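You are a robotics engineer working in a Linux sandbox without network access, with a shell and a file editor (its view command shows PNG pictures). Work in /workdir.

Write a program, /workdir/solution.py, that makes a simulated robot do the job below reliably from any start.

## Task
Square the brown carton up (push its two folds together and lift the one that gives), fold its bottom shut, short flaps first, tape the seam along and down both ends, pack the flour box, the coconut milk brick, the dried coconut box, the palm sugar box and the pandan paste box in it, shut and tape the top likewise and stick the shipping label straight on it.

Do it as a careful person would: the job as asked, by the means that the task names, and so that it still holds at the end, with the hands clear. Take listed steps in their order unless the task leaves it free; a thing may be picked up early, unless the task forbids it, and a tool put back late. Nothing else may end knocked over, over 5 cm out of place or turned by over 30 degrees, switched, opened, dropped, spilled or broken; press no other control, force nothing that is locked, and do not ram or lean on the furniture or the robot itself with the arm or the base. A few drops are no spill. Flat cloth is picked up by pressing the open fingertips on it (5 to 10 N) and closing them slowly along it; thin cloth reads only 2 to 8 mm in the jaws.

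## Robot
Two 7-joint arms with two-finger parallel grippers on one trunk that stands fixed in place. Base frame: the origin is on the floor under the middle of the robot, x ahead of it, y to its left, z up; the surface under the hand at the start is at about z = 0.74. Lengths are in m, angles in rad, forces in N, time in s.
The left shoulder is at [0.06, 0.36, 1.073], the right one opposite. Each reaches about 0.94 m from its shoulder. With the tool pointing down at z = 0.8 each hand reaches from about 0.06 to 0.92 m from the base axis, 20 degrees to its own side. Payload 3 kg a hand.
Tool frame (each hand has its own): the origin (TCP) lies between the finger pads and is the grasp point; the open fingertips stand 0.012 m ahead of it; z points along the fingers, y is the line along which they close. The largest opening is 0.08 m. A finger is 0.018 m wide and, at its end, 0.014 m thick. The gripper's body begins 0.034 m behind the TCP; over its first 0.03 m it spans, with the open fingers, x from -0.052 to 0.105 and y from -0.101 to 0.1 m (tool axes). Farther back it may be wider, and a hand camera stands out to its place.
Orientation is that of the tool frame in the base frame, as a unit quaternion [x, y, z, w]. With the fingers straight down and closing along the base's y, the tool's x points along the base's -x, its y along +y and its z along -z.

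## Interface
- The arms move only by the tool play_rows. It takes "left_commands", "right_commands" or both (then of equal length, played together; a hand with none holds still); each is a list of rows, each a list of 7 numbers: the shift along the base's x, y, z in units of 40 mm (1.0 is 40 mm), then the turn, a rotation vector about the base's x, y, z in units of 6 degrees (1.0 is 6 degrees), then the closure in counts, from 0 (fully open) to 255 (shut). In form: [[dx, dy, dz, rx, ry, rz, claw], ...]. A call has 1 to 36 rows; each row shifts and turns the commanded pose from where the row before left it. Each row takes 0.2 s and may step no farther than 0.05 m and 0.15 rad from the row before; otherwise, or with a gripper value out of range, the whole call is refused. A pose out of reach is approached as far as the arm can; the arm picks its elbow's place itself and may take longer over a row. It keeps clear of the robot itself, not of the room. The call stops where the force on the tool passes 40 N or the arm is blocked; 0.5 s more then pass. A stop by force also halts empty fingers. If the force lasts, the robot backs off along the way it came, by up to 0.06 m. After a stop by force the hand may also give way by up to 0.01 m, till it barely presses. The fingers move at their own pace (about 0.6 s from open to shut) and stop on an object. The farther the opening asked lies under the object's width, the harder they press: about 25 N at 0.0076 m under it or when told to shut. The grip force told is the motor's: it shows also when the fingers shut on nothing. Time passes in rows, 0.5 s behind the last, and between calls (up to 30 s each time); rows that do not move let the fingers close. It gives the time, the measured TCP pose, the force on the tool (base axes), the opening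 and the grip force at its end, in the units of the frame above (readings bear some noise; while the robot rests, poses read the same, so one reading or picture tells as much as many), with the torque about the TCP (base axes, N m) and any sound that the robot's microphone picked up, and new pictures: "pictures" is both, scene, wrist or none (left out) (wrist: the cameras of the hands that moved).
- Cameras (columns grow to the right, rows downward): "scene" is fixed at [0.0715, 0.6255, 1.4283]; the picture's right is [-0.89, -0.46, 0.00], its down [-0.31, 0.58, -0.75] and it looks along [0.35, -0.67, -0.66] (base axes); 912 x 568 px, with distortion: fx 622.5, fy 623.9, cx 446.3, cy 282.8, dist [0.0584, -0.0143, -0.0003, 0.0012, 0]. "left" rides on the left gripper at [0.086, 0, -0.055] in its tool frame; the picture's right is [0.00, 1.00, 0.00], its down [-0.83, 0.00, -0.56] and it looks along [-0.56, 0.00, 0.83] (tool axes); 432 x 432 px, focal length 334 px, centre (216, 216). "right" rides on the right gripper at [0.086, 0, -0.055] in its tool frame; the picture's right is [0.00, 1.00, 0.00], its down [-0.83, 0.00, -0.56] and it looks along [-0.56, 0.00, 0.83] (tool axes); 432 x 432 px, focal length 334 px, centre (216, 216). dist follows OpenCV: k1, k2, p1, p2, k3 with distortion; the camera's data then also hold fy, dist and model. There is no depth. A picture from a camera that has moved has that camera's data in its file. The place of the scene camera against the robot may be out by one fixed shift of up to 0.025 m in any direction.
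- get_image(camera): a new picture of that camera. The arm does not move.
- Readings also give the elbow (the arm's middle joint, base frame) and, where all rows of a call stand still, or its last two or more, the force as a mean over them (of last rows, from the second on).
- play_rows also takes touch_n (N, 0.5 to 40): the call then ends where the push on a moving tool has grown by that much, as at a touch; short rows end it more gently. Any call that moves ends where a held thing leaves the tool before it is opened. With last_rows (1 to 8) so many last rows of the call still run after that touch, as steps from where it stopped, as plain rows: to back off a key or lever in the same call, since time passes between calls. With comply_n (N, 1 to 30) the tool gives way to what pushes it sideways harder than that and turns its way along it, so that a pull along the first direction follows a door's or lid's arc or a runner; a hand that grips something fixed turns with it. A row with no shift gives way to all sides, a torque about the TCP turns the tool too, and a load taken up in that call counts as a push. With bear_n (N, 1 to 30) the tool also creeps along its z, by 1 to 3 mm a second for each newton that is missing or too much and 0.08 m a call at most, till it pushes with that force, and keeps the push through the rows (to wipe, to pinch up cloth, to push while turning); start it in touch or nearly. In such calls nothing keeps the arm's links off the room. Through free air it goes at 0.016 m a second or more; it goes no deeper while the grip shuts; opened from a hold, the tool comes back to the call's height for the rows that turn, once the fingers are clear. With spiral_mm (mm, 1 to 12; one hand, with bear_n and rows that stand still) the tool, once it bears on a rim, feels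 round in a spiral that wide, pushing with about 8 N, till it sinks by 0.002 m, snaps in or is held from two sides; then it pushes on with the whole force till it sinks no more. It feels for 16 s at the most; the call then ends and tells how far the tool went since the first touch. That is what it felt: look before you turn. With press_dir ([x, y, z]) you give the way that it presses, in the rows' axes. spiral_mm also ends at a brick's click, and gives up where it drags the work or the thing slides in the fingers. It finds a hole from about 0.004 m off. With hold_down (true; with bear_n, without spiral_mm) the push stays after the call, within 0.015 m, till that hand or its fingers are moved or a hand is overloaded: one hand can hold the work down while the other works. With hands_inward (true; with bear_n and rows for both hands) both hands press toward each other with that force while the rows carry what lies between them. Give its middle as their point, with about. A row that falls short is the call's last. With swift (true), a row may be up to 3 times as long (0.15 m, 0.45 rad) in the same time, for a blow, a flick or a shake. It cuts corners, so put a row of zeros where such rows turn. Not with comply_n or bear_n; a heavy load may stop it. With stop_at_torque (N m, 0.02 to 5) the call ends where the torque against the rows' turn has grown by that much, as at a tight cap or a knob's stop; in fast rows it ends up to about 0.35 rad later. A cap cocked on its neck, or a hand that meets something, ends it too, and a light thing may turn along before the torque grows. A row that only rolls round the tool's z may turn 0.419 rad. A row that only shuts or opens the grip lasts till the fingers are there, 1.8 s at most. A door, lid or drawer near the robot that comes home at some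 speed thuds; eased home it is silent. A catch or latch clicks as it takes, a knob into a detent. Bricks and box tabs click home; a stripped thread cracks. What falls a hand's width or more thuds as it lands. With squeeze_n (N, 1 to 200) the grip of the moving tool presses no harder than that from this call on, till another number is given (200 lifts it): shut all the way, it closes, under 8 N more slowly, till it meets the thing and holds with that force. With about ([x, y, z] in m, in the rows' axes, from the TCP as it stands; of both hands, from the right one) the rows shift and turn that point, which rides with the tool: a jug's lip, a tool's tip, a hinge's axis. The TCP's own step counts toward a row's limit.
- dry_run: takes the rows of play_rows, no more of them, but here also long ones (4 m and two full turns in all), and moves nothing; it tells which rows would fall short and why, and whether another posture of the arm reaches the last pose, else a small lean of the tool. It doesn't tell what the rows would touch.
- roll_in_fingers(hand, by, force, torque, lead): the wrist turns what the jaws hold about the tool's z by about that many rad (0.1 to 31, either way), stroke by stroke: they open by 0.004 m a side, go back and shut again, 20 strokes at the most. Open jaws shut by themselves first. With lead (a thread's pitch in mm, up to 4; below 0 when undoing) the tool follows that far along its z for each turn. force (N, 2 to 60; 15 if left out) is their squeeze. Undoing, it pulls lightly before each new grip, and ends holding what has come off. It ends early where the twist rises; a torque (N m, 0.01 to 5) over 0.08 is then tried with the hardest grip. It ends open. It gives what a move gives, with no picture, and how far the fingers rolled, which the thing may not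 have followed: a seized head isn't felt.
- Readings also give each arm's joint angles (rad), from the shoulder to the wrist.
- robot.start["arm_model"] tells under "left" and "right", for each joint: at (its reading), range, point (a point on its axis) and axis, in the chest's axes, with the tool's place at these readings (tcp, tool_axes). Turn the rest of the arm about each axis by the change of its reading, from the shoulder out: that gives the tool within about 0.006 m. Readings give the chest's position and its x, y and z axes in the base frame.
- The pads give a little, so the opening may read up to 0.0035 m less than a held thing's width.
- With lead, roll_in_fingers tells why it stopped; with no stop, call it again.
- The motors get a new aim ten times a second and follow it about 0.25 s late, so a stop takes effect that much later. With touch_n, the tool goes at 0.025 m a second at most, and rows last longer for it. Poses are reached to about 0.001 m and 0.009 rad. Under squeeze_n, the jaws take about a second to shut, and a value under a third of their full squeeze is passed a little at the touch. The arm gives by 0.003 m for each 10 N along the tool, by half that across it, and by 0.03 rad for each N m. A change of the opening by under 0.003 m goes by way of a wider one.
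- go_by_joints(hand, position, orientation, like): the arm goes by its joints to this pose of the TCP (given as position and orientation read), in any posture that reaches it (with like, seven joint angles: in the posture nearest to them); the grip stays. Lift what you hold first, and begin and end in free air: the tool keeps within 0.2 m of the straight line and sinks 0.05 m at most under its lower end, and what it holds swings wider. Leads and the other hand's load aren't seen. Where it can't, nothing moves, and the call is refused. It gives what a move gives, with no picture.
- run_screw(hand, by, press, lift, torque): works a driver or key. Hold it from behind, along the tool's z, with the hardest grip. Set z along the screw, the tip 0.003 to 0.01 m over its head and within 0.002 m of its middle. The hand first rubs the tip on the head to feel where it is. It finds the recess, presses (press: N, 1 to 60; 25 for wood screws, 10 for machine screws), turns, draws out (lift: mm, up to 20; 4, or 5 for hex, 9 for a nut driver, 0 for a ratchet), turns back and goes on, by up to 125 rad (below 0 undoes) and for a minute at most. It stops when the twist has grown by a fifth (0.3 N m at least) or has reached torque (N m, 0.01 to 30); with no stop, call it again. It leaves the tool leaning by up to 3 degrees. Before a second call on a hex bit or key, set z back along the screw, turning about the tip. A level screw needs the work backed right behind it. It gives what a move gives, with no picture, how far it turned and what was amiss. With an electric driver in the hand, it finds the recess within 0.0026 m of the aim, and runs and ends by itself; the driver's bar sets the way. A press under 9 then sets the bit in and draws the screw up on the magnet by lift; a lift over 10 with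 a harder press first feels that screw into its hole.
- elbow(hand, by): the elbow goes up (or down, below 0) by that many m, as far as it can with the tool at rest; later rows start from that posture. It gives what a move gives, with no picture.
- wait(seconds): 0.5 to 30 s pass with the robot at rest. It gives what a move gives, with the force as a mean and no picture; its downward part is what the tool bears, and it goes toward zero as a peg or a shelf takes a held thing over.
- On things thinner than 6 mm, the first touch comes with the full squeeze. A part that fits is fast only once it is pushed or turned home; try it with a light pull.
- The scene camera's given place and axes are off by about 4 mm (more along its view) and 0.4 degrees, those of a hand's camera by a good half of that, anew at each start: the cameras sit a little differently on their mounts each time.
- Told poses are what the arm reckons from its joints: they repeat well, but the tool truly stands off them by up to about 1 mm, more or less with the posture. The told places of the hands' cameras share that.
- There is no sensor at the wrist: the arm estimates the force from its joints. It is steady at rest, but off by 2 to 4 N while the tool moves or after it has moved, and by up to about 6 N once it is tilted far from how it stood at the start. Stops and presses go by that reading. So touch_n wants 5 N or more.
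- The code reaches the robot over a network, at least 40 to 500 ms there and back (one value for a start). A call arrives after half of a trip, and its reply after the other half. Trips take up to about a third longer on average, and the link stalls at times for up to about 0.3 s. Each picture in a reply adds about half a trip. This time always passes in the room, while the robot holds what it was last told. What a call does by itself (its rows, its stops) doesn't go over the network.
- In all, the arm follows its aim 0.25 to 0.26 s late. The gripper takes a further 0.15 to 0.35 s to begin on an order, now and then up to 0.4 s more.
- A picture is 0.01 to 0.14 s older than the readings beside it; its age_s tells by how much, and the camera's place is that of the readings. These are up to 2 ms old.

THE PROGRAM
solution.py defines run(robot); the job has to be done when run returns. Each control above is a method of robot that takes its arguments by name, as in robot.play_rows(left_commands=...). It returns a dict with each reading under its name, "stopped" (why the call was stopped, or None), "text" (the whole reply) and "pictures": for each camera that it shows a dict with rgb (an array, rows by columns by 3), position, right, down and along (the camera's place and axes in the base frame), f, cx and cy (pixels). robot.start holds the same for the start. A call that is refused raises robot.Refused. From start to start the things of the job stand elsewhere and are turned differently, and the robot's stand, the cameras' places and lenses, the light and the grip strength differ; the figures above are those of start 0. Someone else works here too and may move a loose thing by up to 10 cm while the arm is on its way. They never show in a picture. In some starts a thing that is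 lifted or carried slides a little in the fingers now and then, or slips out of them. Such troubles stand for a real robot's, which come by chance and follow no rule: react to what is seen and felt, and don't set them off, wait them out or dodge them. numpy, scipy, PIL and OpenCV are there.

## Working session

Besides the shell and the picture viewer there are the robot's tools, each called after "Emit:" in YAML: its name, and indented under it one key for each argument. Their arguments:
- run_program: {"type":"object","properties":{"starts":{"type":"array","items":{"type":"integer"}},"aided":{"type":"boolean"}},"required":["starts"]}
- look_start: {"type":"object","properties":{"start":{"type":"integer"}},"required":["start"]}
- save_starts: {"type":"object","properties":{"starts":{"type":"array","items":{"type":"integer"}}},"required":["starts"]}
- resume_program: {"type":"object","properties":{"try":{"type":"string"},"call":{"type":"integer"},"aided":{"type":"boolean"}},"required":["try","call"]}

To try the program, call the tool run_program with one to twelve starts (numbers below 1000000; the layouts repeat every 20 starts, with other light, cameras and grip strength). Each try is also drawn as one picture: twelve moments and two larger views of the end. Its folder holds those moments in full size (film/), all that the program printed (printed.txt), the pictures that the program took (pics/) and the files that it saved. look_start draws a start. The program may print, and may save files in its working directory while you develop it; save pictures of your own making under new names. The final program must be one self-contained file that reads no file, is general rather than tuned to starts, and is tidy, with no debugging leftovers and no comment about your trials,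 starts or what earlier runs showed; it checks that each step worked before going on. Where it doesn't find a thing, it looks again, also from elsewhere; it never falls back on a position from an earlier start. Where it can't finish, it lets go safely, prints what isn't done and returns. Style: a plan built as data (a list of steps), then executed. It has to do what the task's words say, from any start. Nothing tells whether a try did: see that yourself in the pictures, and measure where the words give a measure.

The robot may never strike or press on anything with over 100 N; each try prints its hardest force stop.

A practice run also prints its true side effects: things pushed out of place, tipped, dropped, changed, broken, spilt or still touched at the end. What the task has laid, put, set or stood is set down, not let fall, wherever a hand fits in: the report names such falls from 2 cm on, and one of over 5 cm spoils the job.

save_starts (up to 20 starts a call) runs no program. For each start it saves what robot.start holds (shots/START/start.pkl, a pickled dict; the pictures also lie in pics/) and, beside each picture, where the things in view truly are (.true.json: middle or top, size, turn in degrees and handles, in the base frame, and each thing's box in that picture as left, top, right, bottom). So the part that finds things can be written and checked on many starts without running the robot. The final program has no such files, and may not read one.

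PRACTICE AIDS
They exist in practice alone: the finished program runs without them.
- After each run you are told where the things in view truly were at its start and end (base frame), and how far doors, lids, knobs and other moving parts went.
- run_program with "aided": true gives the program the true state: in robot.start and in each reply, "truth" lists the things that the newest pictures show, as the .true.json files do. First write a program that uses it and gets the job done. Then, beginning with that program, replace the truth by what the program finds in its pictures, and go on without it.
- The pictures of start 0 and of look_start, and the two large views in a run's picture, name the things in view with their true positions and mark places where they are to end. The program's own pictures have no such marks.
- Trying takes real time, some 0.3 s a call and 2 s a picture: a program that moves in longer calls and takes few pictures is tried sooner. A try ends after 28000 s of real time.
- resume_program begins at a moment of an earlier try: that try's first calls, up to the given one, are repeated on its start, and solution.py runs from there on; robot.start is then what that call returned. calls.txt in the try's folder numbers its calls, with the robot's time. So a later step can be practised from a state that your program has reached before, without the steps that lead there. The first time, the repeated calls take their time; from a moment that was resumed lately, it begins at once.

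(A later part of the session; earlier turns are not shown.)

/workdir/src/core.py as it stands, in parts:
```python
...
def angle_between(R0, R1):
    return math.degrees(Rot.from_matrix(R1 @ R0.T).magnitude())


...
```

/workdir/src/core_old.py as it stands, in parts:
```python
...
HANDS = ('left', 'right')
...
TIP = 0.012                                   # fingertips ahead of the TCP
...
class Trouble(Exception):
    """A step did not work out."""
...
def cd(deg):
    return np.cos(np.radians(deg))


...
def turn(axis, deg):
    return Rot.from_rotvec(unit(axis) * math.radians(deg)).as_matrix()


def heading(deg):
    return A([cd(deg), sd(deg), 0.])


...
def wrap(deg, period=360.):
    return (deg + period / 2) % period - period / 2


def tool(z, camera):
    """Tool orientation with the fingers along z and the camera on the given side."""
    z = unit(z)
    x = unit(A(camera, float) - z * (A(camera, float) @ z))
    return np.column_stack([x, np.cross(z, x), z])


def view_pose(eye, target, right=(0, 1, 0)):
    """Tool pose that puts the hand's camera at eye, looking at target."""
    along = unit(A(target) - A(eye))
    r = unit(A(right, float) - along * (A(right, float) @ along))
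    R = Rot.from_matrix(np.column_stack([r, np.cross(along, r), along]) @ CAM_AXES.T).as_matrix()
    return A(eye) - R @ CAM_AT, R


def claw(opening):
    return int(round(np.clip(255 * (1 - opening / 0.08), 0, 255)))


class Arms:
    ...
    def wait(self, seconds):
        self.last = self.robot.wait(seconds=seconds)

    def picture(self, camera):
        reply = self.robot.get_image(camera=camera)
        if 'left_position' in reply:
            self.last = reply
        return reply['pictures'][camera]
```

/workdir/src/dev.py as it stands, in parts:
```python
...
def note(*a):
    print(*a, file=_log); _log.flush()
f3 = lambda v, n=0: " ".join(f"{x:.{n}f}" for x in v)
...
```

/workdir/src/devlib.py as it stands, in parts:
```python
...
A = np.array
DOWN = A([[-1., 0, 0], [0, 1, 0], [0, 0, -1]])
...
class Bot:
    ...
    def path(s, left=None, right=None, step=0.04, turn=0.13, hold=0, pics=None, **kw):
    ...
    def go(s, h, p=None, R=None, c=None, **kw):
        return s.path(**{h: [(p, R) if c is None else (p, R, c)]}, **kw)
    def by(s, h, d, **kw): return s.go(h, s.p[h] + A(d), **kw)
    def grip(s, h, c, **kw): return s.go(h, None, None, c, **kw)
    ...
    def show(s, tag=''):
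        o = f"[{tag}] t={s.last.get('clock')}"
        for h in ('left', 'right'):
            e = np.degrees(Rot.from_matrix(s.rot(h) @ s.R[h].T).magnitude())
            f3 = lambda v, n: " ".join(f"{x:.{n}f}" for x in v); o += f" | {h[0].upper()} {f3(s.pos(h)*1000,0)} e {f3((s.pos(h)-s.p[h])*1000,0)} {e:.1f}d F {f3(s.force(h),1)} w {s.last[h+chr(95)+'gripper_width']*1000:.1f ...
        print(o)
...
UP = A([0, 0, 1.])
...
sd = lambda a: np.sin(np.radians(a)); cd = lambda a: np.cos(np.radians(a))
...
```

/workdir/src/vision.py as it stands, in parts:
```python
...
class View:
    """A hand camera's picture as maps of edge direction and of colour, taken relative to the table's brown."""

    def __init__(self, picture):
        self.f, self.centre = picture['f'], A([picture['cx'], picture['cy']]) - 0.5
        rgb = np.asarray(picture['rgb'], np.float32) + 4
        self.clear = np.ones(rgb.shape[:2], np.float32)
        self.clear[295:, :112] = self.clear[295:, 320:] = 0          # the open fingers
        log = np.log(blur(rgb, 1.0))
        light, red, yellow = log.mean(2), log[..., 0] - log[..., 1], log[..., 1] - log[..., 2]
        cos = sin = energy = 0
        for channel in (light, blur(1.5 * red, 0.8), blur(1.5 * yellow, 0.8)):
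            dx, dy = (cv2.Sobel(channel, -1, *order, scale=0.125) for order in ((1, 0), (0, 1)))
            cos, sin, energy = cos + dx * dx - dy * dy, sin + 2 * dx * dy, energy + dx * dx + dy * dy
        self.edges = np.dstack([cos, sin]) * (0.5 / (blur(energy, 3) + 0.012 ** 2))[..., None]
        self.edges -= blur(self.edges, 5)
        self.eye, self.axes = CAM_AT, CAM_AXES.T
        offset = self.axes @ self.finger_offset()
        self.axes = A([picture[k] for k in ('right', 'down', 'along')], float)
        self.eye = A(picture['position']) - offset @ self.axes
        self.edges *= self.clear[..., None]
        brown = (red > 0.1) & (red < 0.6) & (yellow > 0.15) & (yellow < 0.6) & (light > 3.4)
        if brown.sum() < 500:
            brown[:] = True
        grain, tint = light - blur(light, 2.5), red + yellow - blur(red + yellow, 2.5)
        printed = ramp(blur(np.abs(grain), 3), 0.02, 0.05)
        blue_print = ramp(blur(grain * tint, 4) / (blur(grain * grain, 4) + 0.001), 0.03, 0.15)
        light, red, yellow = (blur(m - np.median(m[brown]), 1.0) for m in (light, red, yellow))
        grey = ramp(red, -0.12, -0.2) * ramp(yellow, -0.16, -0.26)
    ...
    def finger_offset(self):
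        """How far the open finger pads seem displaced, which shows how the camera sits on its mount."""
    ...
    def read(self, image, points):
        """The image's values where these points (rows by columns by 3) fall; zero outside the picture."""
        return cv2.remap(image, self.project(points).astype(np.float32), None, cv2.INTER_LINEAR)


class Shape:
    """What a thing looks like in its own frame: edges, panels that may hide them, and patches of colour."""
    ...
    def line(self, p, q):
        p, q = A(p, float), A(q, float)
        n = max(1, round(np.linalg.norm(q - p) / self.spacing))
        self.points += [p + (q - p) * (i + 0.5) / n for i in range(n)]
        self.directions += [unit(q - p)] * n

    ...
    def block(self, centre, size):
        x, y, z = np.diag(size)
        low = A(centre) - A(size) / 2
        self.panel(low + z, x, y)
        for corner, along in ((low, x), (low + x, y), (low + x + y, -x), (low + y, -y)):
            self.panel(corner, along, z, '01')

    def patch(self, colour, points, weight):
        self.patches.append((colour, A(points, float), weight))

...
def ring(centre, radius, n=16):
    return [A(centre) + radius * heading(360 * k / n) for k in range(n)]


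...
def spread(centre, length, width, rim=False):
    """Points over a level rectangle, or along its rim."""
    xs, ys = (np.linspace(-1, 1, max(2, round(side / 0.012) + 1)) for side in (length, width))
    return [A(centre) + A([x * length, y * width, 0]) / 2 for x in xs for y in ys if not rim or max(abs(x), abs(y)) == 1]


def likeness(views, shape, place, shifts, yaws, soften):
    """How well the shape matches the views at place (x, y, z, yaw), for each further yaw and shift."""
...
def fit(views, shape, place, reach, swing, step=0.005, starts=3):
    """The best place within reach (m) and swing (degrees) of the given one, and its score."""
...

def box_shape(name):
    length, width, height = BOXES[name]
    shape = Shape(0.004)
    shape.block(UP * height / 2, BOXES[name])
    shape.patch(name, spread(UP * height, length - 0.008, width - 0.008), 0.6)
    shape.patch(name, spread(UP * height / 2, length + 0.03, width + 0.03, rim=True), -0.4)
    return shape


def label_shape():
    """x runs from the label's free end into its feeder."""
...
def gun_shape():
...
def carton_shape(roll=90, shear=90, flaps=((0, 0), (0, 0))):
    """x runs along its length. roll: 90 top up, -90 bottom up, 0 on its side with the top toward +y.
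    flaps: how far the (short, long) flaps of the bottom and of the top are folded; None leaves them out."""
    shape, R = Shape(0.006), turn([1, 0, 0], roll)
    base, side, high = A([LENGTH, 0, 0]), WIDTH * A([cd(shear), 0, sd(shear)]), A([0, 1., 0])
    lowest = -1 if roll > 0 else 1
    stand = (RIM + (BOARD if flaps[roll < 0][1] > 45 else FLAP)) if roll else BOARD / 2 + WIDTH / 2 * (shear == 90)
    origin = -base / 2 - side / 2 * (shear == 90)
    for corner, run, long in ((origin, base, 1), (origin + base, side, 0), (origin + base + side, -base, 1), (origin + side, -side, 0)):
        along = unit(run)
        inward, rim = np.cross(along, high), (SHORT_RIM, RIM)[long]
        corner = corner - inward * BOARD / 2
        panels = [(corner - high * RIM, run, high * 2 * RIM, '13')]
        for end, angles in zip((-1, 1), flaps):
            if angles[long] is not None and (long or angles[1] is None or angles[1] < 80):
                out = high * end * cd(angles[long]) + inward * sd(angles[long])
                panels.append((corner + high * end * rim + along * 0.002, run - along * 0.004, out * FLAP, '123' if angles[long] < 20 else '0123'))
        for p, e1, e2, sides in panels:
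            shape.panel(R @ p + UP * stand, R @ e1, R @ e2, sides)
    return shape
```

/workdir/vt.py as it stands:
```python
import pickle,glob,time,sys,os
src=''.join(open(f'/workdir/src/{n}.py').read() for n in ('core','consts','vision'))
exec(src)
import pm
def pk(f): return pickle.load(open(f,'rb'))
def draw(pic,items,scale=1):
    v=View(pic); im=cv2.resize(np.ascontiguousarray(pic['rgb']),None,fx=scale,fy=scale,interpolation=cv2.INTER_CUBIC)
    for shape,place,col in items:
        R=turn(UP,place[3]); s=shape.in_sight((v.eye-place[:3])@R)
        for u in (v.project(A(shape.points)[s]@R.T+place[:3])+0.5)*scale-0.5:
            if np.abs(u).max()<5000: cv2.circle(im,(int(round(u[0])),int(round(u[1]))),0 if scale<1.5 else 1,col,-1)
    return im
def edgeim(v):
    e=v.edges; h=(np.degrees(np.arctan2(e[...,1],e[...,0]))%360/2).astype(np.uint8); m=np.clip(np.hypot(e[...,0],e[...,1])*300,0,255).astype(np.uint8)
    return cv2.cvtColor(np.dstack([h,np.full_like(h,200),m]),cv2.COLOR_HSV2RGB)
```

```bash
cd /workdir; for f in c1 c2 c5 t8 t7 v1; do echo "=== $f"; cat exp/$f.py; done; cat bk.py; cat vt3.py | head -40; cat lg; cat pm.py; ls runs | tail -30 | tr '\n' ' '
```

```text
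=== c1
def run(robot):
    b = Arms(robot)
    t = T(b, 'brown carton'); c = A(t['centre']); c[2] = TABLE; u = heading(t['yaw'])
    stop = open_flat(b, c, u, 0.085); true_carton(b)
    w = T(b, 'brown carton left wall') or T(b, 'brown carton right wall')
    overfold(b, c + u*0.085, u, w['now'], stop)
    c, R = true_carton(b); u = unit(R[:, 0] * [1, 1, 0])
    quarter_turn(b, c, u, -1, RIM + FLAP, c, heading(-90)); joints(b, 'left'); joints(b, 'right')
    true_carton(b)
=== c2
def run(robot):
    b = Arms(robot); show(b)
    u = heading(-90); p0 = b.p['right'].copy(); l0 = b.p['left'].copy()
    edge = A([0.009, 0, 0.006]); k0 = p0 + b.R['right'] @ edge
    def pusher(a):
        lean = np.interp(a, [10, 60, 120], [-8, -5, 0]); Ra = tool(-u * sd(lean) - UP * cd(lean), -u)
        return k0 + u * WIDTH * (cd(a) - cd(106)) + UP * WIDTH * (sd(a) - sd(106)) - Ra @ edge, Ra
    back = lambda a: max(0, 0.020 - 0.066 * cd(a) / sd(a))
    for a in range(97, 40, -9):
        aa = (a+6, a+3, a)
        b.path(right=[pusher(x) for x in aa], left=[(l0 + u*(back(106) - back(max(x, 60))), None) for x in aa], pictures='wrist'); show(b, a); joints(b, 'right'); true_carton(b, False)
=== c5
def run(robot):
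    b = Arms(robot)
    c, R = true_carton(b); u = unit(R[:, 0] * [1, 1, 0]); w = np.cross(UP, u)
    hinge = c + UP * SHORT_RIM
    def hands(inward, height, g):
        out = {}
        for h, s in (('left', -1), ('right', 1)):
            Rt = tool(-s * u * cd(g) - UP * sd(g), -UP)
            tip = hinge + s * u * (LENGTH / 2 - inward) + UP * height
            out[h] = (tip - Rt @ A([0.009, 0, TIP]), Rt, claw(0.03))
        return out
    def move(states, **kw):
        q = [hands(*s) for s in states]; b.path(**{h: [x[h] for x in q] for h in HANDS}, **kw)
    move([(0.028, 0.04, 25), (0.028, 0.0035, 25)], step=0.006)
    for st in ((0.028, -0.005, 27), (0.026, -0.010, 32), (0.024, -0.014, 37)):
        move([st], step=0.003, hold=2); show(b, st); true_carton(b)
    b.wait(15)
    move([(0.025, 0.01, 30), (0.0, 0.06, 25)], step=0.01, hold=2); true_carton(b, tag='rest')
    b.path(**{h: [(b.p[h] + s*u*0.10 + UP*0.12, None)] for h, s in (('left', -1), ('right', 1))})
    c, R = true_carton(b); hinge = c + UP * SHORT_RIM
    Rt = tool(-UP, -w); at = hinge + w * 0.026 + UP * (TIP + BOARD)
    b.go('right', at + UP * 0.13, Rt, 0); joints(b, 'right')
    for d in (0.04, 0.0, -0.03, -0.045, -0.055):
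        b.go('right', at + UP * d, step=0.008, hold=2, pictures='wrist'); show(b, d, ['right']); true_carton(b)
    b.wait(15)
    b.go('right', at + UP * 0.13, step=0.015, hold=2); true_carton(b, tag='rest')
=== t8
def heard(b):
    l = [l for l in b.last['text'].split('\n') if 'hear' in l]
    if l: note('     ', l)
def run(robot):
    b = Arms(robot)
    c = A([0.540, -0.124, 0.876]); u = heading(-55.3); t = -u; w = np.cross(UP, u)
    top = c + UP * (RIM + BOARD)
    pg = A([0.030, 0, 0.002]); Rg = tool([sd(45), 0, -cd(45)], [-1, 0, 0])
    def pose(s, h, tilt):
        Gn = gun_axes(tilt, t); q = top + t * s + UP * h
        return q - Gn @ ROLLER + Gn @ pg, Gn @ Rg
    e = 0.1235 + 0.012; H = ['right']
    RL = tool(-w * sd(25) - UP * cd(25), w + t * 0.5)
    b.go('left', top + w * 0.16 + t * 0.1 + UP * 0.12, RL, 255)
    b.path(right=[pose(0.0, 0.010, 5), pose(0.06, 0.010, -15), pose(0.11, 0.010, -35)], step=0.008, spin=0.04, hold=3); show(b, 'end')
    at = top + w * 0.055 - t * 0.02 - RL[:, 2] * TIP
    b.path(left=[(at + UP * 0.04, None), (at + UP * 0.006, None)], step=0.02)
    b.go('left', at - UP * 0.001, step=0.002, hold=3); show(b, 'hold')
    for s, h, be in ((0.1235, 0.010, -45), (e, 0.010, -56), (e + 0.008, 0.006, -60), (e + 0.008, -0.008, -60), (e, -0.012, -60), (e - 0.006, -0.014, -60), (e - 0.006, -0.03, -60), (e - 0.006, -0.06, -60)):
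        b.go('right', *pose(s, h, be), step=0.004, spin=0.04, hold=3, pictures='scene'); show(b, f3([s*1000, h*1000, be]), H); heard(b)
    true_carton(b, False); joints(b, 'right')
    for be in (-54, -48, -42, -36, -30):
        b.go('right', *pose(e - 0.006, -0.06, be), spin=0.04, hold=3); show(b, be, H); heard(b)
    b.go('right', *pose(e + 0.06, -0.06, -30), step=0.005, hold=3, pictures='both'); show(b, 'away'); heard(b); true_carton(b, False)
    b.by('left', UP * 0.1 + w * 0.1)
    b.go('left', A([0.6, 0.25, 1.1]), DOWN, 0)
    b.by('right', UP * 0.2); b.go('right', A([0.55, -0.5, 1.2]), tool(heading(17) * sd(45) - UP * cd(45), [0, -1, 0]), pictures='both')
    b.go('left', *view_pose(top + t * 0.25 + UP * 0.15, top + t * 0.11, w), pictures='both'); true_carton(b, False)
=== t7
def run(robot):
    b = Arms(robot)
    c = A([0.543, -0.129, 0.876]); u = heading(-54.1); t = -u; w = np.cross(UP, u)
    top = c + UP * (RIM + BOARD)
    b.by('left', UP * 0.1 + w * 0.1)
    b.go('left', A([0.6, 0.25, 1.1]), DOWN, 0)
    b.by('right', UP * 0.1); b.go('right', A([0.55, -0.5, 1.2]), tool(heading(17) * sd(45) - UP * cd(45), [0, -1, 0]), pictures='both')
    b.go('left', *view_pose(top + t * 0.22 + UP * 0.2, top + t * 0.06, w), pictures='both'); true_carton(b, False)
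    b.go('left', *view_pose(top - t * 0.02 + UP * 0.25, top - t * 0.06, w), pictures='wrist')
=== v1
def run(robot):
    LIMIT[:] = [40, 600]
    b = Arms(robot); K = {}
    def know():
        for t in b.last.get('truth', []): K[t['name']] = t
    know()
    b.path(left=[(*view_pose([0.33, 0.20, 1.22], [0.52, 0.18, 0.74]), 0)], right=[(*view_pose([0.33, -0.14, 1.25], [0.50, -0.12, 0.74]), 0)], hold=2, pictures='wrist'); keep(b, 'a', HANDS); know(); joints(b, 'left'); joints(b, 'right')
    b.path(left=[view_pose([0.42, 0.12, 1.15], [0.62, 0.10, 0.74])], right=[view_pose([0.40, -0.45, 1.18], [0.55, -0.45, 0.74])], hold=2, pictures='wrist'); keep(b, 'b', HANDS); know()
    note(time.time() - _t0, b.last['clock'])
    for k, name in enumerate(('flour box', 'coconut milk brick', 'dried coconut box', 'palm sugar box', 'pandan paste box', 'shipping label')):
        if name not in K: continue
        c = A(K[name]['centre']); h = 'right' if c[1] < -0.06 else 'left'
        R = turn(UP, wrap(K[name]['yaw'] + (90 if k == 5 else 0), 180)) @ DOWN
        paths = {h: [(c + UP * 0.135 + R[:, 0] * 0.02, R)]}
        if k == 0 and 'red tape gun' in K and h == 'left':
            g = K['red tape gun']; G = turn(UP, g['yaw']); hp = A(g['handles'][0])
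            paths['right'] = [view_pose(hp + G @ A([0.02, 0, 0.30]), hp + G @ A([0.10, 0.0, 0]), G[:, 1])]
        b.path(**paths, hold=2, pictures='wrist', roughly=True); keep(b, f'c{k}', list(b.last['pictures'])); know()
        if h == 'right': b.go(h, A([0.45, -0.4, 1.05]), DOWN)
    pickle.dump(K, open('known.pkl', 'wb'))
    note(time.time() - _t0, b.last['clock'])
"""batch kinematics for offline reach studies"""
import numpy as np
from kin import M, CH, Rot, A
exec(open('/workdir/src/core.py').read().split('class Arms')[0])
def fkb(h,q):
    m=M[h]; N=len(q); R=np.tile(np.eye(3),(N,1,1)); t=np.zeros((N,3)); P=[]; X=[]
    for i in range(7):
        a=m['axis'][i]; p=m['point'][i]; P.append(R@p+t+CH); X.append(R@a)
        K=A([[0,-a[2],a[1]],[a[2],0,-a[0]],[-a[1],a[0],0]]); d=(q[:,i]-m['at'][i])[:,None,None]
        Ri=np.eye(3)+np.sin(d)*K+(1-np.cos(d))*(K@K)
        t=np.einsum('nij,nj->ni',R,p-Ri@p)+t; R=R@Ri
    return R@m['tcp']+t+CH, R@m['tool_axes'].T, np.stack(P,1), np.stack(X,1)
def ikb(h,p,R,q,it=12,pull=0.25):
    lo,hi=M[h]['range'].T; mid=(lo+hi)/2; half=(hi-lo)/2
    for k in range(it):
        pp,RR,P,X=fkb(h,q); e=np.c_[p-pp,0.3*Rot.from_matrix(R@RR.transpose(0,2,1)).as_rotvec()]
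        J=np.concatenate([np.cross(X,pp[:,None]-P),0.3*X],2).transpose(0,2,1)
        Ji=J.transpose(0,2,1)@np.linalg.inv(J@J.transpose(0,2,1)+1e-4*np.eye(6))
        g=-pull*(np.exp(-(hi-q)/0.3)-np.exp(-(q-lo)/0.3))*(k<it-3)
        dq=(Ji@e[...,None]+(np.eye(7)-Ji@J)@g[...,None])[...,0]
        dq*=np.minimum(1,0.4/(np.abs(dq).max(1)+1e-9))[:,None]; q=np.clip(q+dq,lo,hi)
    return q,np.linalg.norm(e,axis=1),np.minimum(q-lo,hi-q).min(1)
def best(h,poses,N=48,seed=0,top=1):
    lo,hi=M[h]['range'].T; q=np.random.RandomState(seed).uniform(lo,hi,(N,7)); q[0]=M[h]['at']
    q,e,mg=ikb(h,*poses[0],q,it=45); Q=[]; S=np.full(N,9.)
    for p,R in poses:
        q,e,mg=ikb(h,p,R,q,it=8); Q.append(q); S=np.minimum(S,np.where(e>0.003,-e*10,mg))
    o=np.argsort(-S)[:top]; return [(S[i],A(Q)[:,i]) for i in o]
ROLLER=A([0.235,-0.034,0.])
def gun_axes(tilt,travel):
    x,y=travel*sd(tilt)-UP*cd(tilt),-travel*cd(tilt)-UP*sd(tilt); return np.column_stack([x,y,np.cross(x,y)])
def grasp(pitch,cam): return tool([sd(pitch),0,-cd(pitch)],[cam,0,0])
def tape_poses(top,t,Rg,pg=A([.04,0,.004]),b0=20,b1=-52):
    e=0.1355; st=[(-e,-.055,b0),(-e,0,b0),(-.12,.012,b0*.7),(-.06,.012,b0*.3),(0,.012,0),(.06,.012,b1*.4),(.12,.012,b1*.8),(e,0,b1),(e,-.055,b1)]
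    out=[]
    for s,hh,b in st:
        G=gun_axes(b,t); out.append((top+t*s+UP*hh-G@ROLLER+G@pg,G@Rg))
    return out
exec(open('/workdir/vt.py').read())
names=list(BOXES)+['shipping label']
for s in (0,2,5,8):
  for f in sorted(glob.glob(f'runs/049_start{s}/[abc]*.pkl')):
    p=pk(f); v=View(p); K={t['name']:t for t in p['truth']}; o=f[4:]+' '
    for n in names+['red tape gun']:
        if n not in K: continue
        t=K[n]; c=A(t['handles'][0] if 'gun' in n else t['centre']); u=v.project(c)
        if u.min()<60 or u.max()>372 or (u[1]>270 and abs(u[0]-216)>70): continue
        sh=gun_shape() if 'gun' in n else label_shape() if 'label' in n else box_shape(n); y=t['yaw']+(90 if 'label' in n else 0)
        pl,sc=fit([v],sh,[c[0]+.004,c[1]-.003,TABLE,y+4],0.03,20,0.005)
        o+=f"| {n[:4]} {sc:.2f} {(pl[0]-c[0])*1000:4.1f} {(pl[1]-c[1])*1000:4.1f} {pl[3]-y:4.1f} "
    print(o)
#!/bin/bash
R=$(ls -d /workdir/runs/* | tail -1); cat $R/log.txt | sed 's/ [a-z]* \(bot\|top\)=-\?0.0//g; s/; the commanded pose.*//' | sed -E "s, [blrf]W=(8[89]|9[012]),,g" | cut -c1-${1:-200} | uniq | head -${2:-70}; cat $R/printed.txt | tail -8
import sys, pickle, numpy as np
from PIL import Image, ImageDraw
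def sheet(ims, names, cols, scale, out='/workdir/pics/m.png'):
    w=int(max(i.shape[1] for i in ims)*scale); h=int(max(i.shape[0] for i in ims)*scale); cols=min(cols,len(ims)); rows=(len(ims)+cols-1)//cols
    W=Image.new('RGB',(w*cols,h*rows))
    for k,(i,n) in enumerate(zip(ims,names)):
        i=Image.fromarray(np.asarray(i,np.uint8)).convert('RGB'); i=i.resize((int(i.width*scale),int(i.height*scale)),Image.LANCZOS); ImageDraw.Draw(i).text((3,3),n,fill=(0,255,255)); W.paste(i,((k%cols)*w,(k//cols)*h))
    W.save(out)
if __name__=='__main__':
    F=sys.argv[3:]; sheet([pickle.load(open(f,'rb'))['rgb'] for f in F],[f.replace('runs/','') for f in F],int(sys.argv[1]),float(sys.argv[2]))
034_start3 035_start3 036_start3 037_start1 037_start3 038_start4 039_start4 040_start4 041_start4 042_start4 043_start4 044_start4 045_start4 046_start4 047_start4 048_start4 049_start0 049_start2 049_start5 049_start8 050_start0 050_start20 050_start40 050_start60 051_start0 051_start20 051_start40 052_start0 052_start20 052_start40 
```

```bash
cd /workdir; mkdir -p src/old; git init -q 2>/dev/null; mv src/square.py src/fold.py src/tape.py src/pack.py src/core_old.py src/devlib.py src/old/
cat > src/consts.py <<'E'


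TABLE = 0.74
LENGTH, WIDTH, BOARD = 0.24, 0.17, 0.0035     # carton: hinge to hinge, and its board
FLAP = 0.086
RIM = 0.051                                   # hinges of the long flaps from the carton's middle
SHORT_RIM = 0.047                             # hinges of the short flaps
STAND = {0: 0.0883, -90: 0.136, 90: 0.0535}   # its middle over the table: on its side, bottom up, top up
BOXES = {'flour box': (0.12, 0.055, 0.04), 'coconut milk brick': (0.08, 0.05, 0.036), 'dried coconut box': (0.10, 0.055, 0.038),
         'palm sugar box': (0.07, 0.052, 0.034), 'pandan paste box': (0.085, 0.034, 0.034)}
LABEL, FEEDER = (0.114, 0.076), (0.118, 0.12, 0.075)
FEEDER_BEHIND = 0.0255                        # the feeder's middle from the label's
GUN_LEVEL = 0.029                             # the gun's middle plane over the table
ROLL, ROLLER = A([0.129, 0.025, 0.]), A([0.235, -0.034, 0.])   # from the handle's middle: x to the head, z up as it lies
ROLL_RADIUS, ROLLER_RADIUS = 0.055, 0.012
E
python3 - <<'E'
s=open('/workdir/src/vision.py').read()
s=s.replace('''    def __init__(self, picture):
        self.f,''','''    def __init__(self, picture, offsets, fingers_open=True):
        """offsets: what the open fingers have shown so far of how this camera sits on its mount."""
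        self.f,''')
s=s.replace('''        offset = self.axes @ self.finger_offset()
        self.axes = A([picture[k] for k in ('right', 'down', 'along')], float)
        self.eye = A(picture['position']) - offset @ self.axes
''','''        if fingers_open and len(offsets) < 7:
            offsets.append(self.axes @ self.finger_offset())
        self.axes = A([picture[k] for k in ('right', 'down', 'along')], float)
        self.eye = A(picture['position']) - np.median(offsets, axis=0) @ self.axes
''')
s=s.replace('''def box_shape(name):
    length, width, height = BOXES[name]
    shape = Shape(0.004)
    shape.block(UP * height / 2, BOXES[name])
''','''def table_edge(views, xs, ys, side):
    """Where among xs the brown of the table ends, toward the robot (side -1) or away from it (+1)."""
    shape = Shape(0.01)
    shape.line([0, ys[0], 0], [0, ys[1], 0])
    for x, weight in ((-0.012, 1), (0.012, -1)):
        shape.patch('brown', [[x * side, y, 0] for y in np.arange(*ys, 0.01)], weight)
    xs = np.arange(*xs, 0.002)
    return xs[likeness(views, shape, A([0, 0, TABLE, 0]), xs[:, None] * [1, 0, 0], [0], 1).argmax()]


def box_shape(name, size):
    length, width, height = size
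    shape = Shape(0.004)
    shape.block(UP * height / 2, size)
''')
s=s.replace('''    lowest = -1 if roll > 0 else 1
    stand = (RIM + (BOARD if flaps[roll < 0][1] > 45 else FLAP)) if roll else BOARD / 2 + WIDTH / 2 * (shear == 90)
''','''    stand = STAND[roll] if shear == 90 else BOARD
''')
s=s.replace('''    flaps: how far the (short, long) flaps of the bottom and of the top are folded; None leaves them out."""''','''    flaps: how far the (short, long) flaps of the bottom and of the top are folded."""''')
s=s.replace("if angles[long] is not None and (long or angles[1] is None or angles[1] < 80):","if long or angles[1] < 80:")
open('/workdir/src/vision.py','w').write(s)
E
cat > src/bench.py <<'E'


SIDES = (('left', -1), ('right', 1))
PARKED = {'left': A([0.40, 0.33, 1.08]), 'right': A([0.42, -0.42, 1.08])}
HANDY = A([0.48, -0.10])                      # where both arms work on the carton with most ease
LEAST_SCORE = {'carton': 0.15, 'gun': 0.9, 'label': 0.8, **dict.fromkeys(BOXES, 0.62)}
LEAFLET_SLOPE = 63


def require(condition, complaint):
    if not condition:
        raise Trouble(complaint)


def hand_hull(pose, opening):
    """Points on the outside of a hand at this pose."""
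    points = [(x, y * (opening / 2 + out), z) for x in (-0.009, 0.009) for y in (-1, 1) for out, z in ((0, TIP), (0.014, TIP), (0.026, -0.025))]
    points += [(x * (0.032 if abs(y) < 0.06 else 0.02), y, z) for x in (-1, 1) for y in np.linspace(-0.102, 0.102, 9) for z in (-0.037, -0.11)]
    points += [(-0.052, y, z) for y in (-0.018, 0.018) for z in (-0.05, -0.088)]
    points += [(x, y, z) for x in (0.08, 0.11) for y in (-0.013, 0.013) for z in (-0.055, -0.085)]
    points += ring((0, 0, -0.15), 0.05, 8) + ring((0, 0, -0.21), 0.06, 8)
    return pose[0] + A(points) @ pose[1].T


def wrist_yaw(R):
    """How far a hand is turned about the vertical, counted through the middle of the wrist's range."""
    x, y, z, w = Rot.from_matrix(R @ DOWN.T).as_quat()
    return wrap(2 * math.degrees(math.atan2(z, w)) - 35) + 35


class Bench(Arms):
    """What is known of the things on the table, how to look at them and how to get about between them."""

    def __init__(self, robot):
        super().__init__(robot)
        self.offsets = {h: [] for h in HANDS}
        self.places, self.sizes = {}, dict(BOXES)     # a place is (x, y, z, yaw)
        self.front, self.back = 0.25, 0.67            # the table's edge and the leaflet's foot, until they are seen
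        self.roll, self.shear, self.flaps = 0, 2, [[0, 0], [0, 0]]
        self.packed, self.held = [], None

    def carton(self):
        """Its middle, the direction along it to the right and the direction across it, away from the robot."""
        x, y, _, yaw = self.places['carton']
        return A([x, y, TABLE + STAND[self.roll]]), heading(yaw), heading(yaw + 90)

    def carton_top(self):
        if self.roll == 0:
            return TABLE + 2 * BOARD + WIDTH * sd(self.shear)
        return TABLE + STAND[self.roll] + RIM + BOARD + FLAP * cd(self.flaps[self.roll > 0][1])

    def blocks(self, without=(), elbow_room=()):
        """The things in the way as (place, middle, length, width, height); elbow_room adds what a hand needs to take them."""
        parts = {'label': [((FEEDER_BEHIND, 0), *FEEDER), ((0, 0), *LABEL, FEEDER[2])],
                 'gun': [((0, 0), 0.13, 0.024, 0.042), (ROLL[:2], 0.105, 0.105, 0.058), ((0.21, -0.005), 0.08, 0.085, 0.058)],
                 'carton': [((0, 0), LENGTH + 2 * BOARD, WIDTH + 2 * BOARD, self.carton_top() - TABLE)],
                 **{name: [((0, 0), *size)] for name, size in self.sizes.items() if name not in self.packed}}
        for name in elbow_room:
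            if name in parts:
                parts[name].append(((0, 0), 0.07, 0.21, 0.01))
        return [(self.places[name], *part) for name in parts if name not in without for part in parts[name]]

    def room(self, points, blocks):
        """The least distance of each set of points from the blocks and the leaflet."""
        room = (self.back - points[..., 0]) * sd(LEAFLET_SLOPE) + (points[..., 2] - TABLE) * cd(LEAFLET_SLOPE)
        for place, middle, length, width, height in blocks:
            beyond = np.abs((points - place[:3]) @ turn(UP, place[3]) - [*middle, 0]) - [length / 2, width / 2, height]
            room = np.minimum(room, np.linalg.norm(np.maximum(beyond, 0), axis=-1) + np.minimum(beyond.max(-1), 0))
        return room.min(-1)

    def route(self, h, p, R, closure=None):
        """Waypoints to a pose through the free air over the carton and short of the shelf."""
        height = self.carton_top() + (0.08 if self.held else 0.055)

        def climb(q):
            x = min(q[0], self.back - 0.12)
            return [A([q[0], q[1], max(q[2], 0.91)]), A([x, q[1], max(q[2], 0.98)]), A([x, q[1], max(q[2], height, 0.98)])]

        closure = self.c[h] if closure is None else closure
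        if np.linalg.norm(p - self.p[h]) < 0.06 and angle_between(R, self.R[h]) < 45:
            return [(p, R, closure)] * 4
        up, down = climb(self.p[h]), climb(p)[::-1]
        midway = turn(UP, (wrist_yaw(self.R[h]) + wrist_yaw(R)) / 2) @ DOWN
        return [*((q, None) for q in up), ((up[-1] + down[0]) / 2, midway, closure), *((q, R) for q in down), (p, R)]

    def travel(self, closure=None, roughly=False, **poses):
        self.path(**{h: self.route(h, *pose, closure) for h, pose in poses.items()}, step=0.048, spin=0.145, hold=1, roughly=roughly)

    def view(self, h):
        view = View(self.picture(h), self.offsets[h], self.width(h) > 0.079)
        snap(self, h, view)  #dev
        return view

    def look(self, **poses):
        self.travel(0, True, **poses)
        return [self.view(h) for h in poses]

    def shape(self, name):
        if name in BOXES:
            return box_shape(name, self.sizes[name])
        return carton_shape(self.roll, self.shear, self.flaps) if name == 'carton' else gun_shape() if name == 'gun' else label_shape()

    def overview(self, left, right):
        """Both cameras over the table, each given as (eye, x of the spot that it looks at)."""
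        return self.look(**{h: view_pose(eye, [x, eye[1], TABLE]) for h, (eye, x) in (('left', left), ('right', right))})

    def search(self, names, aside=0., views=()):
        """Looks over the whole table for these things; aside moves the viewpoints."""
        x = self.front + 0.16
        views = [*views, *self.overview(([x + 0.02, 0.12 + aside, 1.15], x + 0.2), ([x - 0.02, -0.45 + aside, 1.18], x + 0.1))]
        if len(views) < 4:
            views += self.overview(([x - 0.1, 0.22 + aside, 1.22], x + 0.06), ([x - 0.08, -0.16 + aside, 1.25], x + 0.1))
        for name in names:
            swing = 90 if name in BOXES else 70
            found = [fit([view], self.shape(name), [x + 0.07, view.eye[1], TABLE, 0], 0.26, swing, 0.009) for view in views]
            self.places[name], score = max(found, key=lambda f: f[1])
            self.places[name] = vouch(self, name, self.places[name], score, 0.02)  #dev

    def survey(self):
        """Finds the table's edge, the flat carton and everything that is needed."""
        for aside in (0, 0.06, -0.06):
            poses = {'left': view_pose([0.33, 0.20 + aside, 1.22], [0.52, 0.18 + aside, TABLE]),
                     'right': view_pose([0.33, -0.14 + aside, 1.25], [0.50, -0.12 + aside, TABLE])}
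            self.path(**{h: [(*pose, 0)] for h, pose in poses.items()}, hold=2, roughly=True)
            views = [self.view(h) for h in HANDS]
            self.places['carton'], score = fit(views, self.shape('carton'), [0.48, -0.03, TABLE, -90], 0.17, 30, 0.008)
            self.places['carton'] = vouch(self, 'carton', self.places['carton'], score, 0.02)  #dev
            if score > LEAST_SCORE['carton']:
                break
        require(score > LEAST_SCORE['carton'], 'the carton is not to be seen')
        x, y = self.places['carton'][:2]
        self.front = table_edge(views[:1], (x - 0.26, x - 0.08), (y + 0.16, 0.45), -1)
        self.back = table_edge(views[1:], (self.front + 0.39, self.front + 0.47), (-0.22, -0.02), 1)
        note('front', round(self.front, 3), 'back', round(self.back, 3))  #dev
        self.search([*BOXES, 'gun', 'label'], views=views)
        self.gun_home = self.places['gun']

    def find(self, name, close_view):
        """Looks at a thing from close by, following it until it is where the last look had it."""
        for attempt in range(6):
            expected = self.places[name]
            h, pose = close_view(expected)
            views = self.look(**{h: pose})
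            place, score = fit(views, self.shape(name), expected, 0.12, 90 if name in BOXES else 45, 0.006)
            if name in BOXES and score < 0.9:
                place, score = self.match_tipped(name, views, place, score)
            place = vouch(self, name, place, score, 0.005)  #dev
            if score < LEAST_SCORE[name]:
                self.search([name], (0, 0.07, -0.07)[attempt % 3])
                continue
            self.places[name] = place
            if np.linalg.norm(place[:2] - expected[:2]) < 0.025 and abs(wrap(place[3] - expected[3], 180)) < 25:
                return place
        raise Trouble(f'the {name} is not to be seen')

    def match_tipped(self, name, views, place, score):
        """The best match of a box that may have come to lie on another face."""
        length, width, height = BOXES[name]
        best = score + 0.1
        for size in {(length, width, height), (length, height, width), (width, height, length)} - {self.sizes[name]}:
            other, other_score = fit(views, box_shape(name, size), self.places[name], 0.12, 90, 0.006)
            note('      tipped?', size, round(other_score, 2))  #dev
            if other_score > best:
                place, score, best, self.sizes[name] = other, other_score, other_score, size
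        return place, score

    def match_carton(self, views):
        shape, expected = self.shape('carton'), self.places['carton']
        place, score = max(fit(views, shape, expected, 0.02, 6, 0.004), fit(views, shape, expected, 0.11, 25, 0.008), key=lambda f: f[1])
        place = vouch(self, 'carton', place, score, 0.003)  #dev
        require(score > LEAST_SCORE['carton'], 'the carton is not to be seen')
        self.places['carton'] = place
        return np.linalg.norm(place[:2] - expected[:2])

    def measure_carton(self):
        """Both hands look at the carton from over its ends, where they are ready to take it."""
        for _ in range(3):
            c, u, _ = self.carton()
            over = A([*c[:2], min(self.carton_top() + 0.245, 1.14)])
            views = self.look(**{h: (over + s * u * 0.135, tool(-UP, s * u)) for h, s in SIDES})
            if self.match_carton(views) < 0.04:
                break
        return views
E
cat > src/carton.py <<'E'


SQUARING_SHIFT = 0.085                        # the carton slides this far to the right as it rises, away from the boxes
RESTING = (60, 50)                            # where folded short and long flaps spring back to
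CLAMP_OPENING = 0.03


def left_stop(c, u, a):
    """The left hand as a stop behind the lower left fold, while the end walls stand at a degrees."""
    lean, high = np.interp(a, [35, 60], [8, 20]), np.interp(a, [35, 60], [0.002, 0.02])
    R, cot = tool(u * sd(lean) - UP * cd(lean), -u), cd(a) / sd(a)
    along = min((high - 0.002) * cot, (0.066 + high) * cot - 0.02)
    return c + u * (along - LENGTH / 2 - 0.004) + UP * high - R @ A([-0.009, 0, TIP]), R


def vee(c, u, a, out=0., lift=0., gap=0.034):
    """The right hand with the upper right fold between its fingertips."""
    slope, mid = max(a / 2, 40), u * cd(a / 2) + UP * sd(a / 2)
    wall, axis = u * cd(a) + UP * sd(a), u * cd(slope) + UP * sd(slope)
    fold = c + u * LENGTH / 2 + UP * BOARD + wall * WIDTH + mid * BOARD / sd(a / 2)
    tips = fold - (u * cd(a - slope) + wall * cd(slope)) * gap / 2 / sd(a)
    return tips + axis * (TIP + out) + UP * lift, tool(-axis, np.cross(u, UP)), claw(gap)


def clamp(centre, yaw, roll, spin, grip, gap):
    """Both hands against the end walls; grip: the spot on them, toward the top and toward the wall that was uppermost."""
    u = heading(yaw)
    at = centre + turn(u, roll) @ (heading(yaw + 90) * grip[0] + UP * grip[1])
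    return {h: (at + s * u * (LENGTH / 2 + BOARD + 0.0143 + gap), turn(u, spin) @ tool(-s * u - UP, s * u - UP), claw(CLAMP_OPENING))
            for h, s in SIDES}


def flap_push(rim, u, side, angle, clear=0.):
    """Shut fingers on a long flap (side -1 near, +1 far) that stands at this angle."""
    w = np.cross(UP, u) * side
    azimuth, lean = (-50, 40) if side > 0 else (-70, 25)
    ahead = turn(UP, azimuth) @ -w
    R = tool(ahead * sd(lean) - UP * cd(lean), -ahead)
    up, out = UP * cd(angle) - w * sd(angle), w * cd(angle) + UP * sd(angle)
    point = rim + w * WIDTH / 2 + u * side * 0.04 + up * np.interp(angle, [20, 70, 90], [0.072, 0.042, 0.034]) + out * (BOARD + clear)
    foremost = min(R @ A([x, y, 0]) @ out for x in (-0.008, 0.008) for y in (-0.014, 0.014))
    return point - R[:, 2] * TIP - out * foremost, R, 255


class Folder(Bench):
    """Squares, turns and folds the carton."""

    def both(self, poses, **options):
        return self.path(**{h: [pose[h] for pose in poses] for h in HANDS}, **options)

    def base(self):
        c, u, _ = self.carton()
        return A([*c[:2], TABLE]), u

    def measure_shear(self, angles):
        """The right camera looks into the carton's open end to see how far its end walls have risen."""
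        c, u = self.base()
        target = c + u * 0.07 + UP * 0.07
        views = self.look(right=view_pose(target + np.cross(u, UP) * 0.2 + UP * 0.27, target, -u))
        found = [(*fit(views, carton_shape(0, a), self.places['carton'], 0.02, 5, starts=1), a) for a in angles]
        self.places['carton'], score, self.shear = max(found, key=lambda f: f[1])
        note('   shear', self.shear, ' '.join(f'{f[1]:.2f}' for f in found))  #dev
        self.places['carton'] = vouch(self, 'carton', self.places['carton'], score, 0.004)  #dev

    def push_folds_together(self):
        """Pushes the folds together, lifts the right one and swings the end walls past upright."""
        for _ in range(3):
            c, u = self.base()
            R = tool(u * sd(8) - UP * cd(8), -u)
            if self.match_carton(self.look(left=(c - u * 0.12 + UP * 0.22, R), right=(c + u * 0.17 + UP * 0.22, R))) < 0.03:
                break
        c, u = self.base()
        R = tool(u * sd(8) - UP * cd(8), -u)
        beside = {'left': c - u * (LENGTH / 2 + 0.013) + UP * 0.003, 'right': c + u * (LENGTH / 2 + WIDTH + 0.015) + UP * 0.005}

        def hands(inward, up):
            return {h: (beside[h] - s * u * inward + UP * up - R[:, 2] * TIP, R, 110) for h, s in SIDES}

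        self.both([hands(0.02, 0.1), hands(0.02, 0.03)])
        self.both([hands(0.02, 0.015), hands(0, 0.015), hands(0, 0)], step=0.004, hold=1)
        show(self, 'beside')  #dev
        require(self.by('right', -u * 0.03, step=0.002, touch_n=7), 'the folds were not where they were seen')
        fold = self.p['right'] + R @ A([0.009, 0, 0.006]) - u * 0.003
        show(self, 'touch')  #dev
        self.by('right', -u * 0.005, step=0.002)
        self.by('right', UP * 0.012, step=0.003)
        self.by('right', -u * 0.012, step=0.002, hold=2)
        show(self, 'given')  #dev

        def swing(a, shift, stop_at):
            lean = np.interp(a, [10, 60, 120], [-8, -5, 0])
            Ra = tool(-u * sd(lean) - UP * cd(lean), -u)
            contact = A([0.009, 0, np.interp(a, [15, 45], [0.006, -0.01])])
            at = fold + u * (shift + WIDTH * (cd(a) - cd(2))) + UP * WIDTH * (sd(a) - sd(2))
            return {'left': left_stop(c + u * shift, u, stop_at), 'right': (at - Ra @ contact, Ra)}

        self.both([swing(a, np.interp(a, [30, 90], [0, SQUARING_SHIFT]), a) for a in range(13, 107, 3)], hold=1)
        show(self, 'risen')  #dev
        self.wait(20)
        self.both([swing(a, SQUARING_SHIFT, max(a, 60)) for a in range(103, 38, -3)])
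        self.by('right', u * 0.03 + UP * 0.07)
        self.places['carton'] = self.places['carton'] + [*(u * SQUARING_SHIFT), 0]
        self.shear = 55
        self.measure_shear([2, 15, *range(30, 80, 4)])
        require(self.shear > 20, 'the carton has stayed flat')

    def set_square(self):
        """Takes the raised fold between the fingertips and bends the creases well past square, so that they stay."""
        c, u = self.base()

        def swing(start, end, lift, with_stop):
            angles = list(np.linspace(start, end, int(abs(end - start) / 3) + 2)[1:])
            while angles:
                try:
                    return self.path(right=[vee(c, u, a, 0, lift(a)) for a in angles],
                                     left=[left_stop(c, u, a) for a in angles] if with_stop else None)
                except Slipped:                       # the fold shifts between the fingertips, which do not grip it
                    angles = angles[1 + int(np.argmin([np.linalg.norm(vee(c, u, a)[0] - self.p['right']) for a in angles])):]

        stop, R = left_stop(c, u, max(self.shear, 60))
        if np.linalg.norm(self.p['left'] - stop) > 0.04:
            self.travel(110, left=(stop - u * 0.02 + UP * 0.05, R))
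        self.path(left=[(stop, R)], right=[vee(c, u, self.shear, 0.1, 0.04), vee(c, u, self.shear, 0.05)], step=0.03)
        self.go('right', *vee(c, u, self.shear, 0.002), step=0.01)
        show(self, 'vee')  #dev
        swing(self.shear, 112, lambda a: np.interp(a, [100, 112], [0.002, 0]), True)
        show(self, '112')  #dev
        self.by('left', -u * 0.02 + UP * 0.03, step=0.01)
        self.by('left', -u * 0.10 + UP * 0.15)
        swing(112, 133, lambda a: 0, False)
        show(self, '133')  #dev
        self.wait(30)
        swing(133, 82, lambda a: np.interp(a, [85, 105], [0.012, 0]), False)
        self.go('right', *vee(c, u, 82, 0.06, 0.012))
        self.measure_shear([*range(50, 86, 5), 90])
        require(self.shear >= 85, 'the carton does not stay square')
        self.shear = 90

    def free_spot(self, yaw, roll, hands, nearest, elbow_room):
        """The handiest spot for the carton that leaves room for it and for hands at these poses, given about the origin."""
        deep = WIDTH + 2 * BOARD if roll else 2 * (RIM + FLAP)
        footprint = A(spread(UP * (TABLE + 0.003), LENGTH + 2 * BOARD, deep))[::2] @ turn(UP, yaw).T
        points = np.vstack([footprint, *(hand_hull(pose, CLAMP_OPENING) for pose in hands)])
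        spots = A([(x, y, 0) for x in np.arange(max(nearest, self.front + 0.115), self.back - 0.15, 0.01) for y in np.arange(-0.2, 0.01, 0.01)])
        room = self.room(spots[:, None] + points, self.blocks(['carton'], elbow_room))
        best = (np.minimum(room, 0.015) - 0.04 * np.linalg.norm(spots[:, :2] - HANDY, axis=1)).argmax()
        note('   spot', f3(spots[best, :2] * 1000), 'room', round(room[best] * 1000))  #dev
        return spots[best]

    def move_carton(self, yaw, roll, spins, grip, nearest=0.38, elbow_room=()):
        """Clamps the carton between the hands, lifts it, turns it to this yaw and roll and sets it down on a free spot."""
        self.measure_carton()
        start, from_yaw, from_roll = self.carton()[0], self.places['carton'][3], self.roll
        end = UP * (TABLE + STAND[roll] + 0.0005)
        end = end + self.free_spot(yaw, roll, clamp(end, yaw, roll, spins[1], grip, 0.008).values(), nearest, elbow_room)
        if roll == from_roll and np.linalg.norm(end - start) < 0.015 and abs(yaw - from_yaw) < 4:
            return
        high = start[2] + 0.047 if roll == from_roll else TABLE + 0.185

        def at(k, z, gap=-0.003, spin=None):
            centre = A([*(start + (end - start) * k)[:2], z])
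            spin = np.interp(k, [0, 1], spins) if spin is None else spin
            return clamp(centre, from_yaw + (yaw - from_yaw) * k, from_roll + (roll - from_roll) * k, spin, grip, gap)

        self.both([at(0, start[2] + 0.15, 0.035, max(spins[0], -25)), at(0, start[2] + 0.08, 0.02), at(0, start[2], 0.012)])
        self.both([at(0, start[2])], step=0.004, hold=3)
        show(self, 'clamp')  #dev
        self.both([at(0, high)], step=0.02)
        self.both([at(k, high) for k in np.linspace(0, 1, 19)[1:]] + [at(1, end[2] + 0.012)], step=0.02)
        show(self, 'turned')  #dev
        self.roll, self.places['carton'] = roll, A([*end[:2], TABLE, yaw])
        self.both([at(1, end[2])], step=0.003, hold=2)
        show(self, 'down')  #dev
        self.both([at(1, end[2], 0.006)], step=0.002)
        self.both([at(1, end[2] + 0.02, 0.012), at(1, end[2] + 0.08, 0.025), at(1, end[2] + 0.15, 0.04, max(spins[1], -25))], step=0.03)

    def turn_over(self, roll, spins, grip, nearest):
        self.move_carton(-90, roll, spins, grip, nearest)

    def carry(self, yaw, nearest, elbow_room):
        self.move_carton(yaw, self.roll, (-25, -25), (0.028 if self.roll > 0 else -0.014, 0), nearest, elbow_room)

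    def fold_short_flaps(self, beyond):
        """Both hands fold the short flaps in from the ends, that many degrees past level, and hold them till they set."""
        self.measure_carton()
        c, u, _ = self.carton()

        def hands(inward, height, slope):
            poses = {}
            for h, s in SIDES:
                R = tool(-s * u * cd(slope) - UP * sd(slope), -UP)
                poses[h] = c + s * u * (LENGTH / 2 - inward) + UP * (SHORT_RIM + height) - R @ A([0.009, 0, TIP]), R, claw(0.03)
            return poses

        self.both([hands(-0.07, 0.13, 35), hands(-0.04, 0.07, 25), hands(-0.02, 0.05, 25)])
        self.both([hands(0.012, 0.046, 25), hands(0.028, 0.032, 25), hands(0.028, BOARD, 25)], step=0.006)
        self.both([hands(0.028 * cd(a) + BOARD * sd(a), BOARD * cd(a) - 0.028 * sd(a), max(25, a + 3)) for a in (beyond / 2, beyond)], step=0.003)
        show(self, 'tucked')  #dev
        self.wait(15)
        self.both([hands(0.025, 0.01, 30), hands(0, 0.06, 25)], step=0.01)
        self.both([hands(-0.06, 0.14, 40)])
        self.flaps[self.roll > 0][0] = RESTING[0]

    def fold_long_flaps(self):
        """The left hand holds both short flaps down until the far flap lies on them, then folds the near one."""
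        self.measure_carton()
        c, u, far = self.carton()
        rim = c + UP * RIM
        hold = rim - far * 0.05 + UP * (TIP - 0.004)
        fold = [(a, 0.) for a in range(0, 91, 10)] + [(90, -0.002)]

        def push(side, angle, clear=0.):
            return flap_push(rim, u, side, angle, clear)

        self.path(right=[(push(1, 0, 0.04)[0] + UP * 0.07 + u * 0.12, turn(UP, 60) @ DOWN, 255)],
                  left=[(hold + far * 0.015 + UP * 0.14, tool(-UP, -far), 0)], squeeze_n=200)
        self.go('left', hold + far * 0.015 + UP * 0.045, step=0.02)
        self.path(left=[(hold + far * 0.012 + UP * 0.028, None), (hold + far * 0.003 + UP * 0.015, None), (hold, None)], step=0.008, hold=1)
        show(self, 'straddle')  #dev
        self.path(right=[(None, push(1, 0)[1]), push(1, 0, 0.04), push(1, 0, 0.015)])
        self.path(right=[push(1, *w) for w in fold], step=0.008, hold=1)
        show(self, 'far shut')  #dev
        self.path(left=[(hold + far * 0.008 + UP * 0.02, None), (hold + far * 0.008 + UP * 0.12, None)], step=0.02)
        self.path(left=[(push(-1, 0, 0.04)[0] + UP * 0.07, *push(-1, 0)[1:]), push(-1, 0, 0.015)])
        self.path(left=[push(-1, *w) for w in fold], step=0.008, hold=1)
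        show(self, 'near shut')  #dev
        self.wait(20)
        self.path(**{h: [push(s, a) for a in (75, 60, 45, 35)] + [(push(s, 35, 0.03)[0] + UP * 0.06 + s * u * 0.1, None)] for h, s in SIDES}, step=0.015)
        self.flaps[self.roll > 0][1] = RESTING[1]
E
```

```text
(no output)
```

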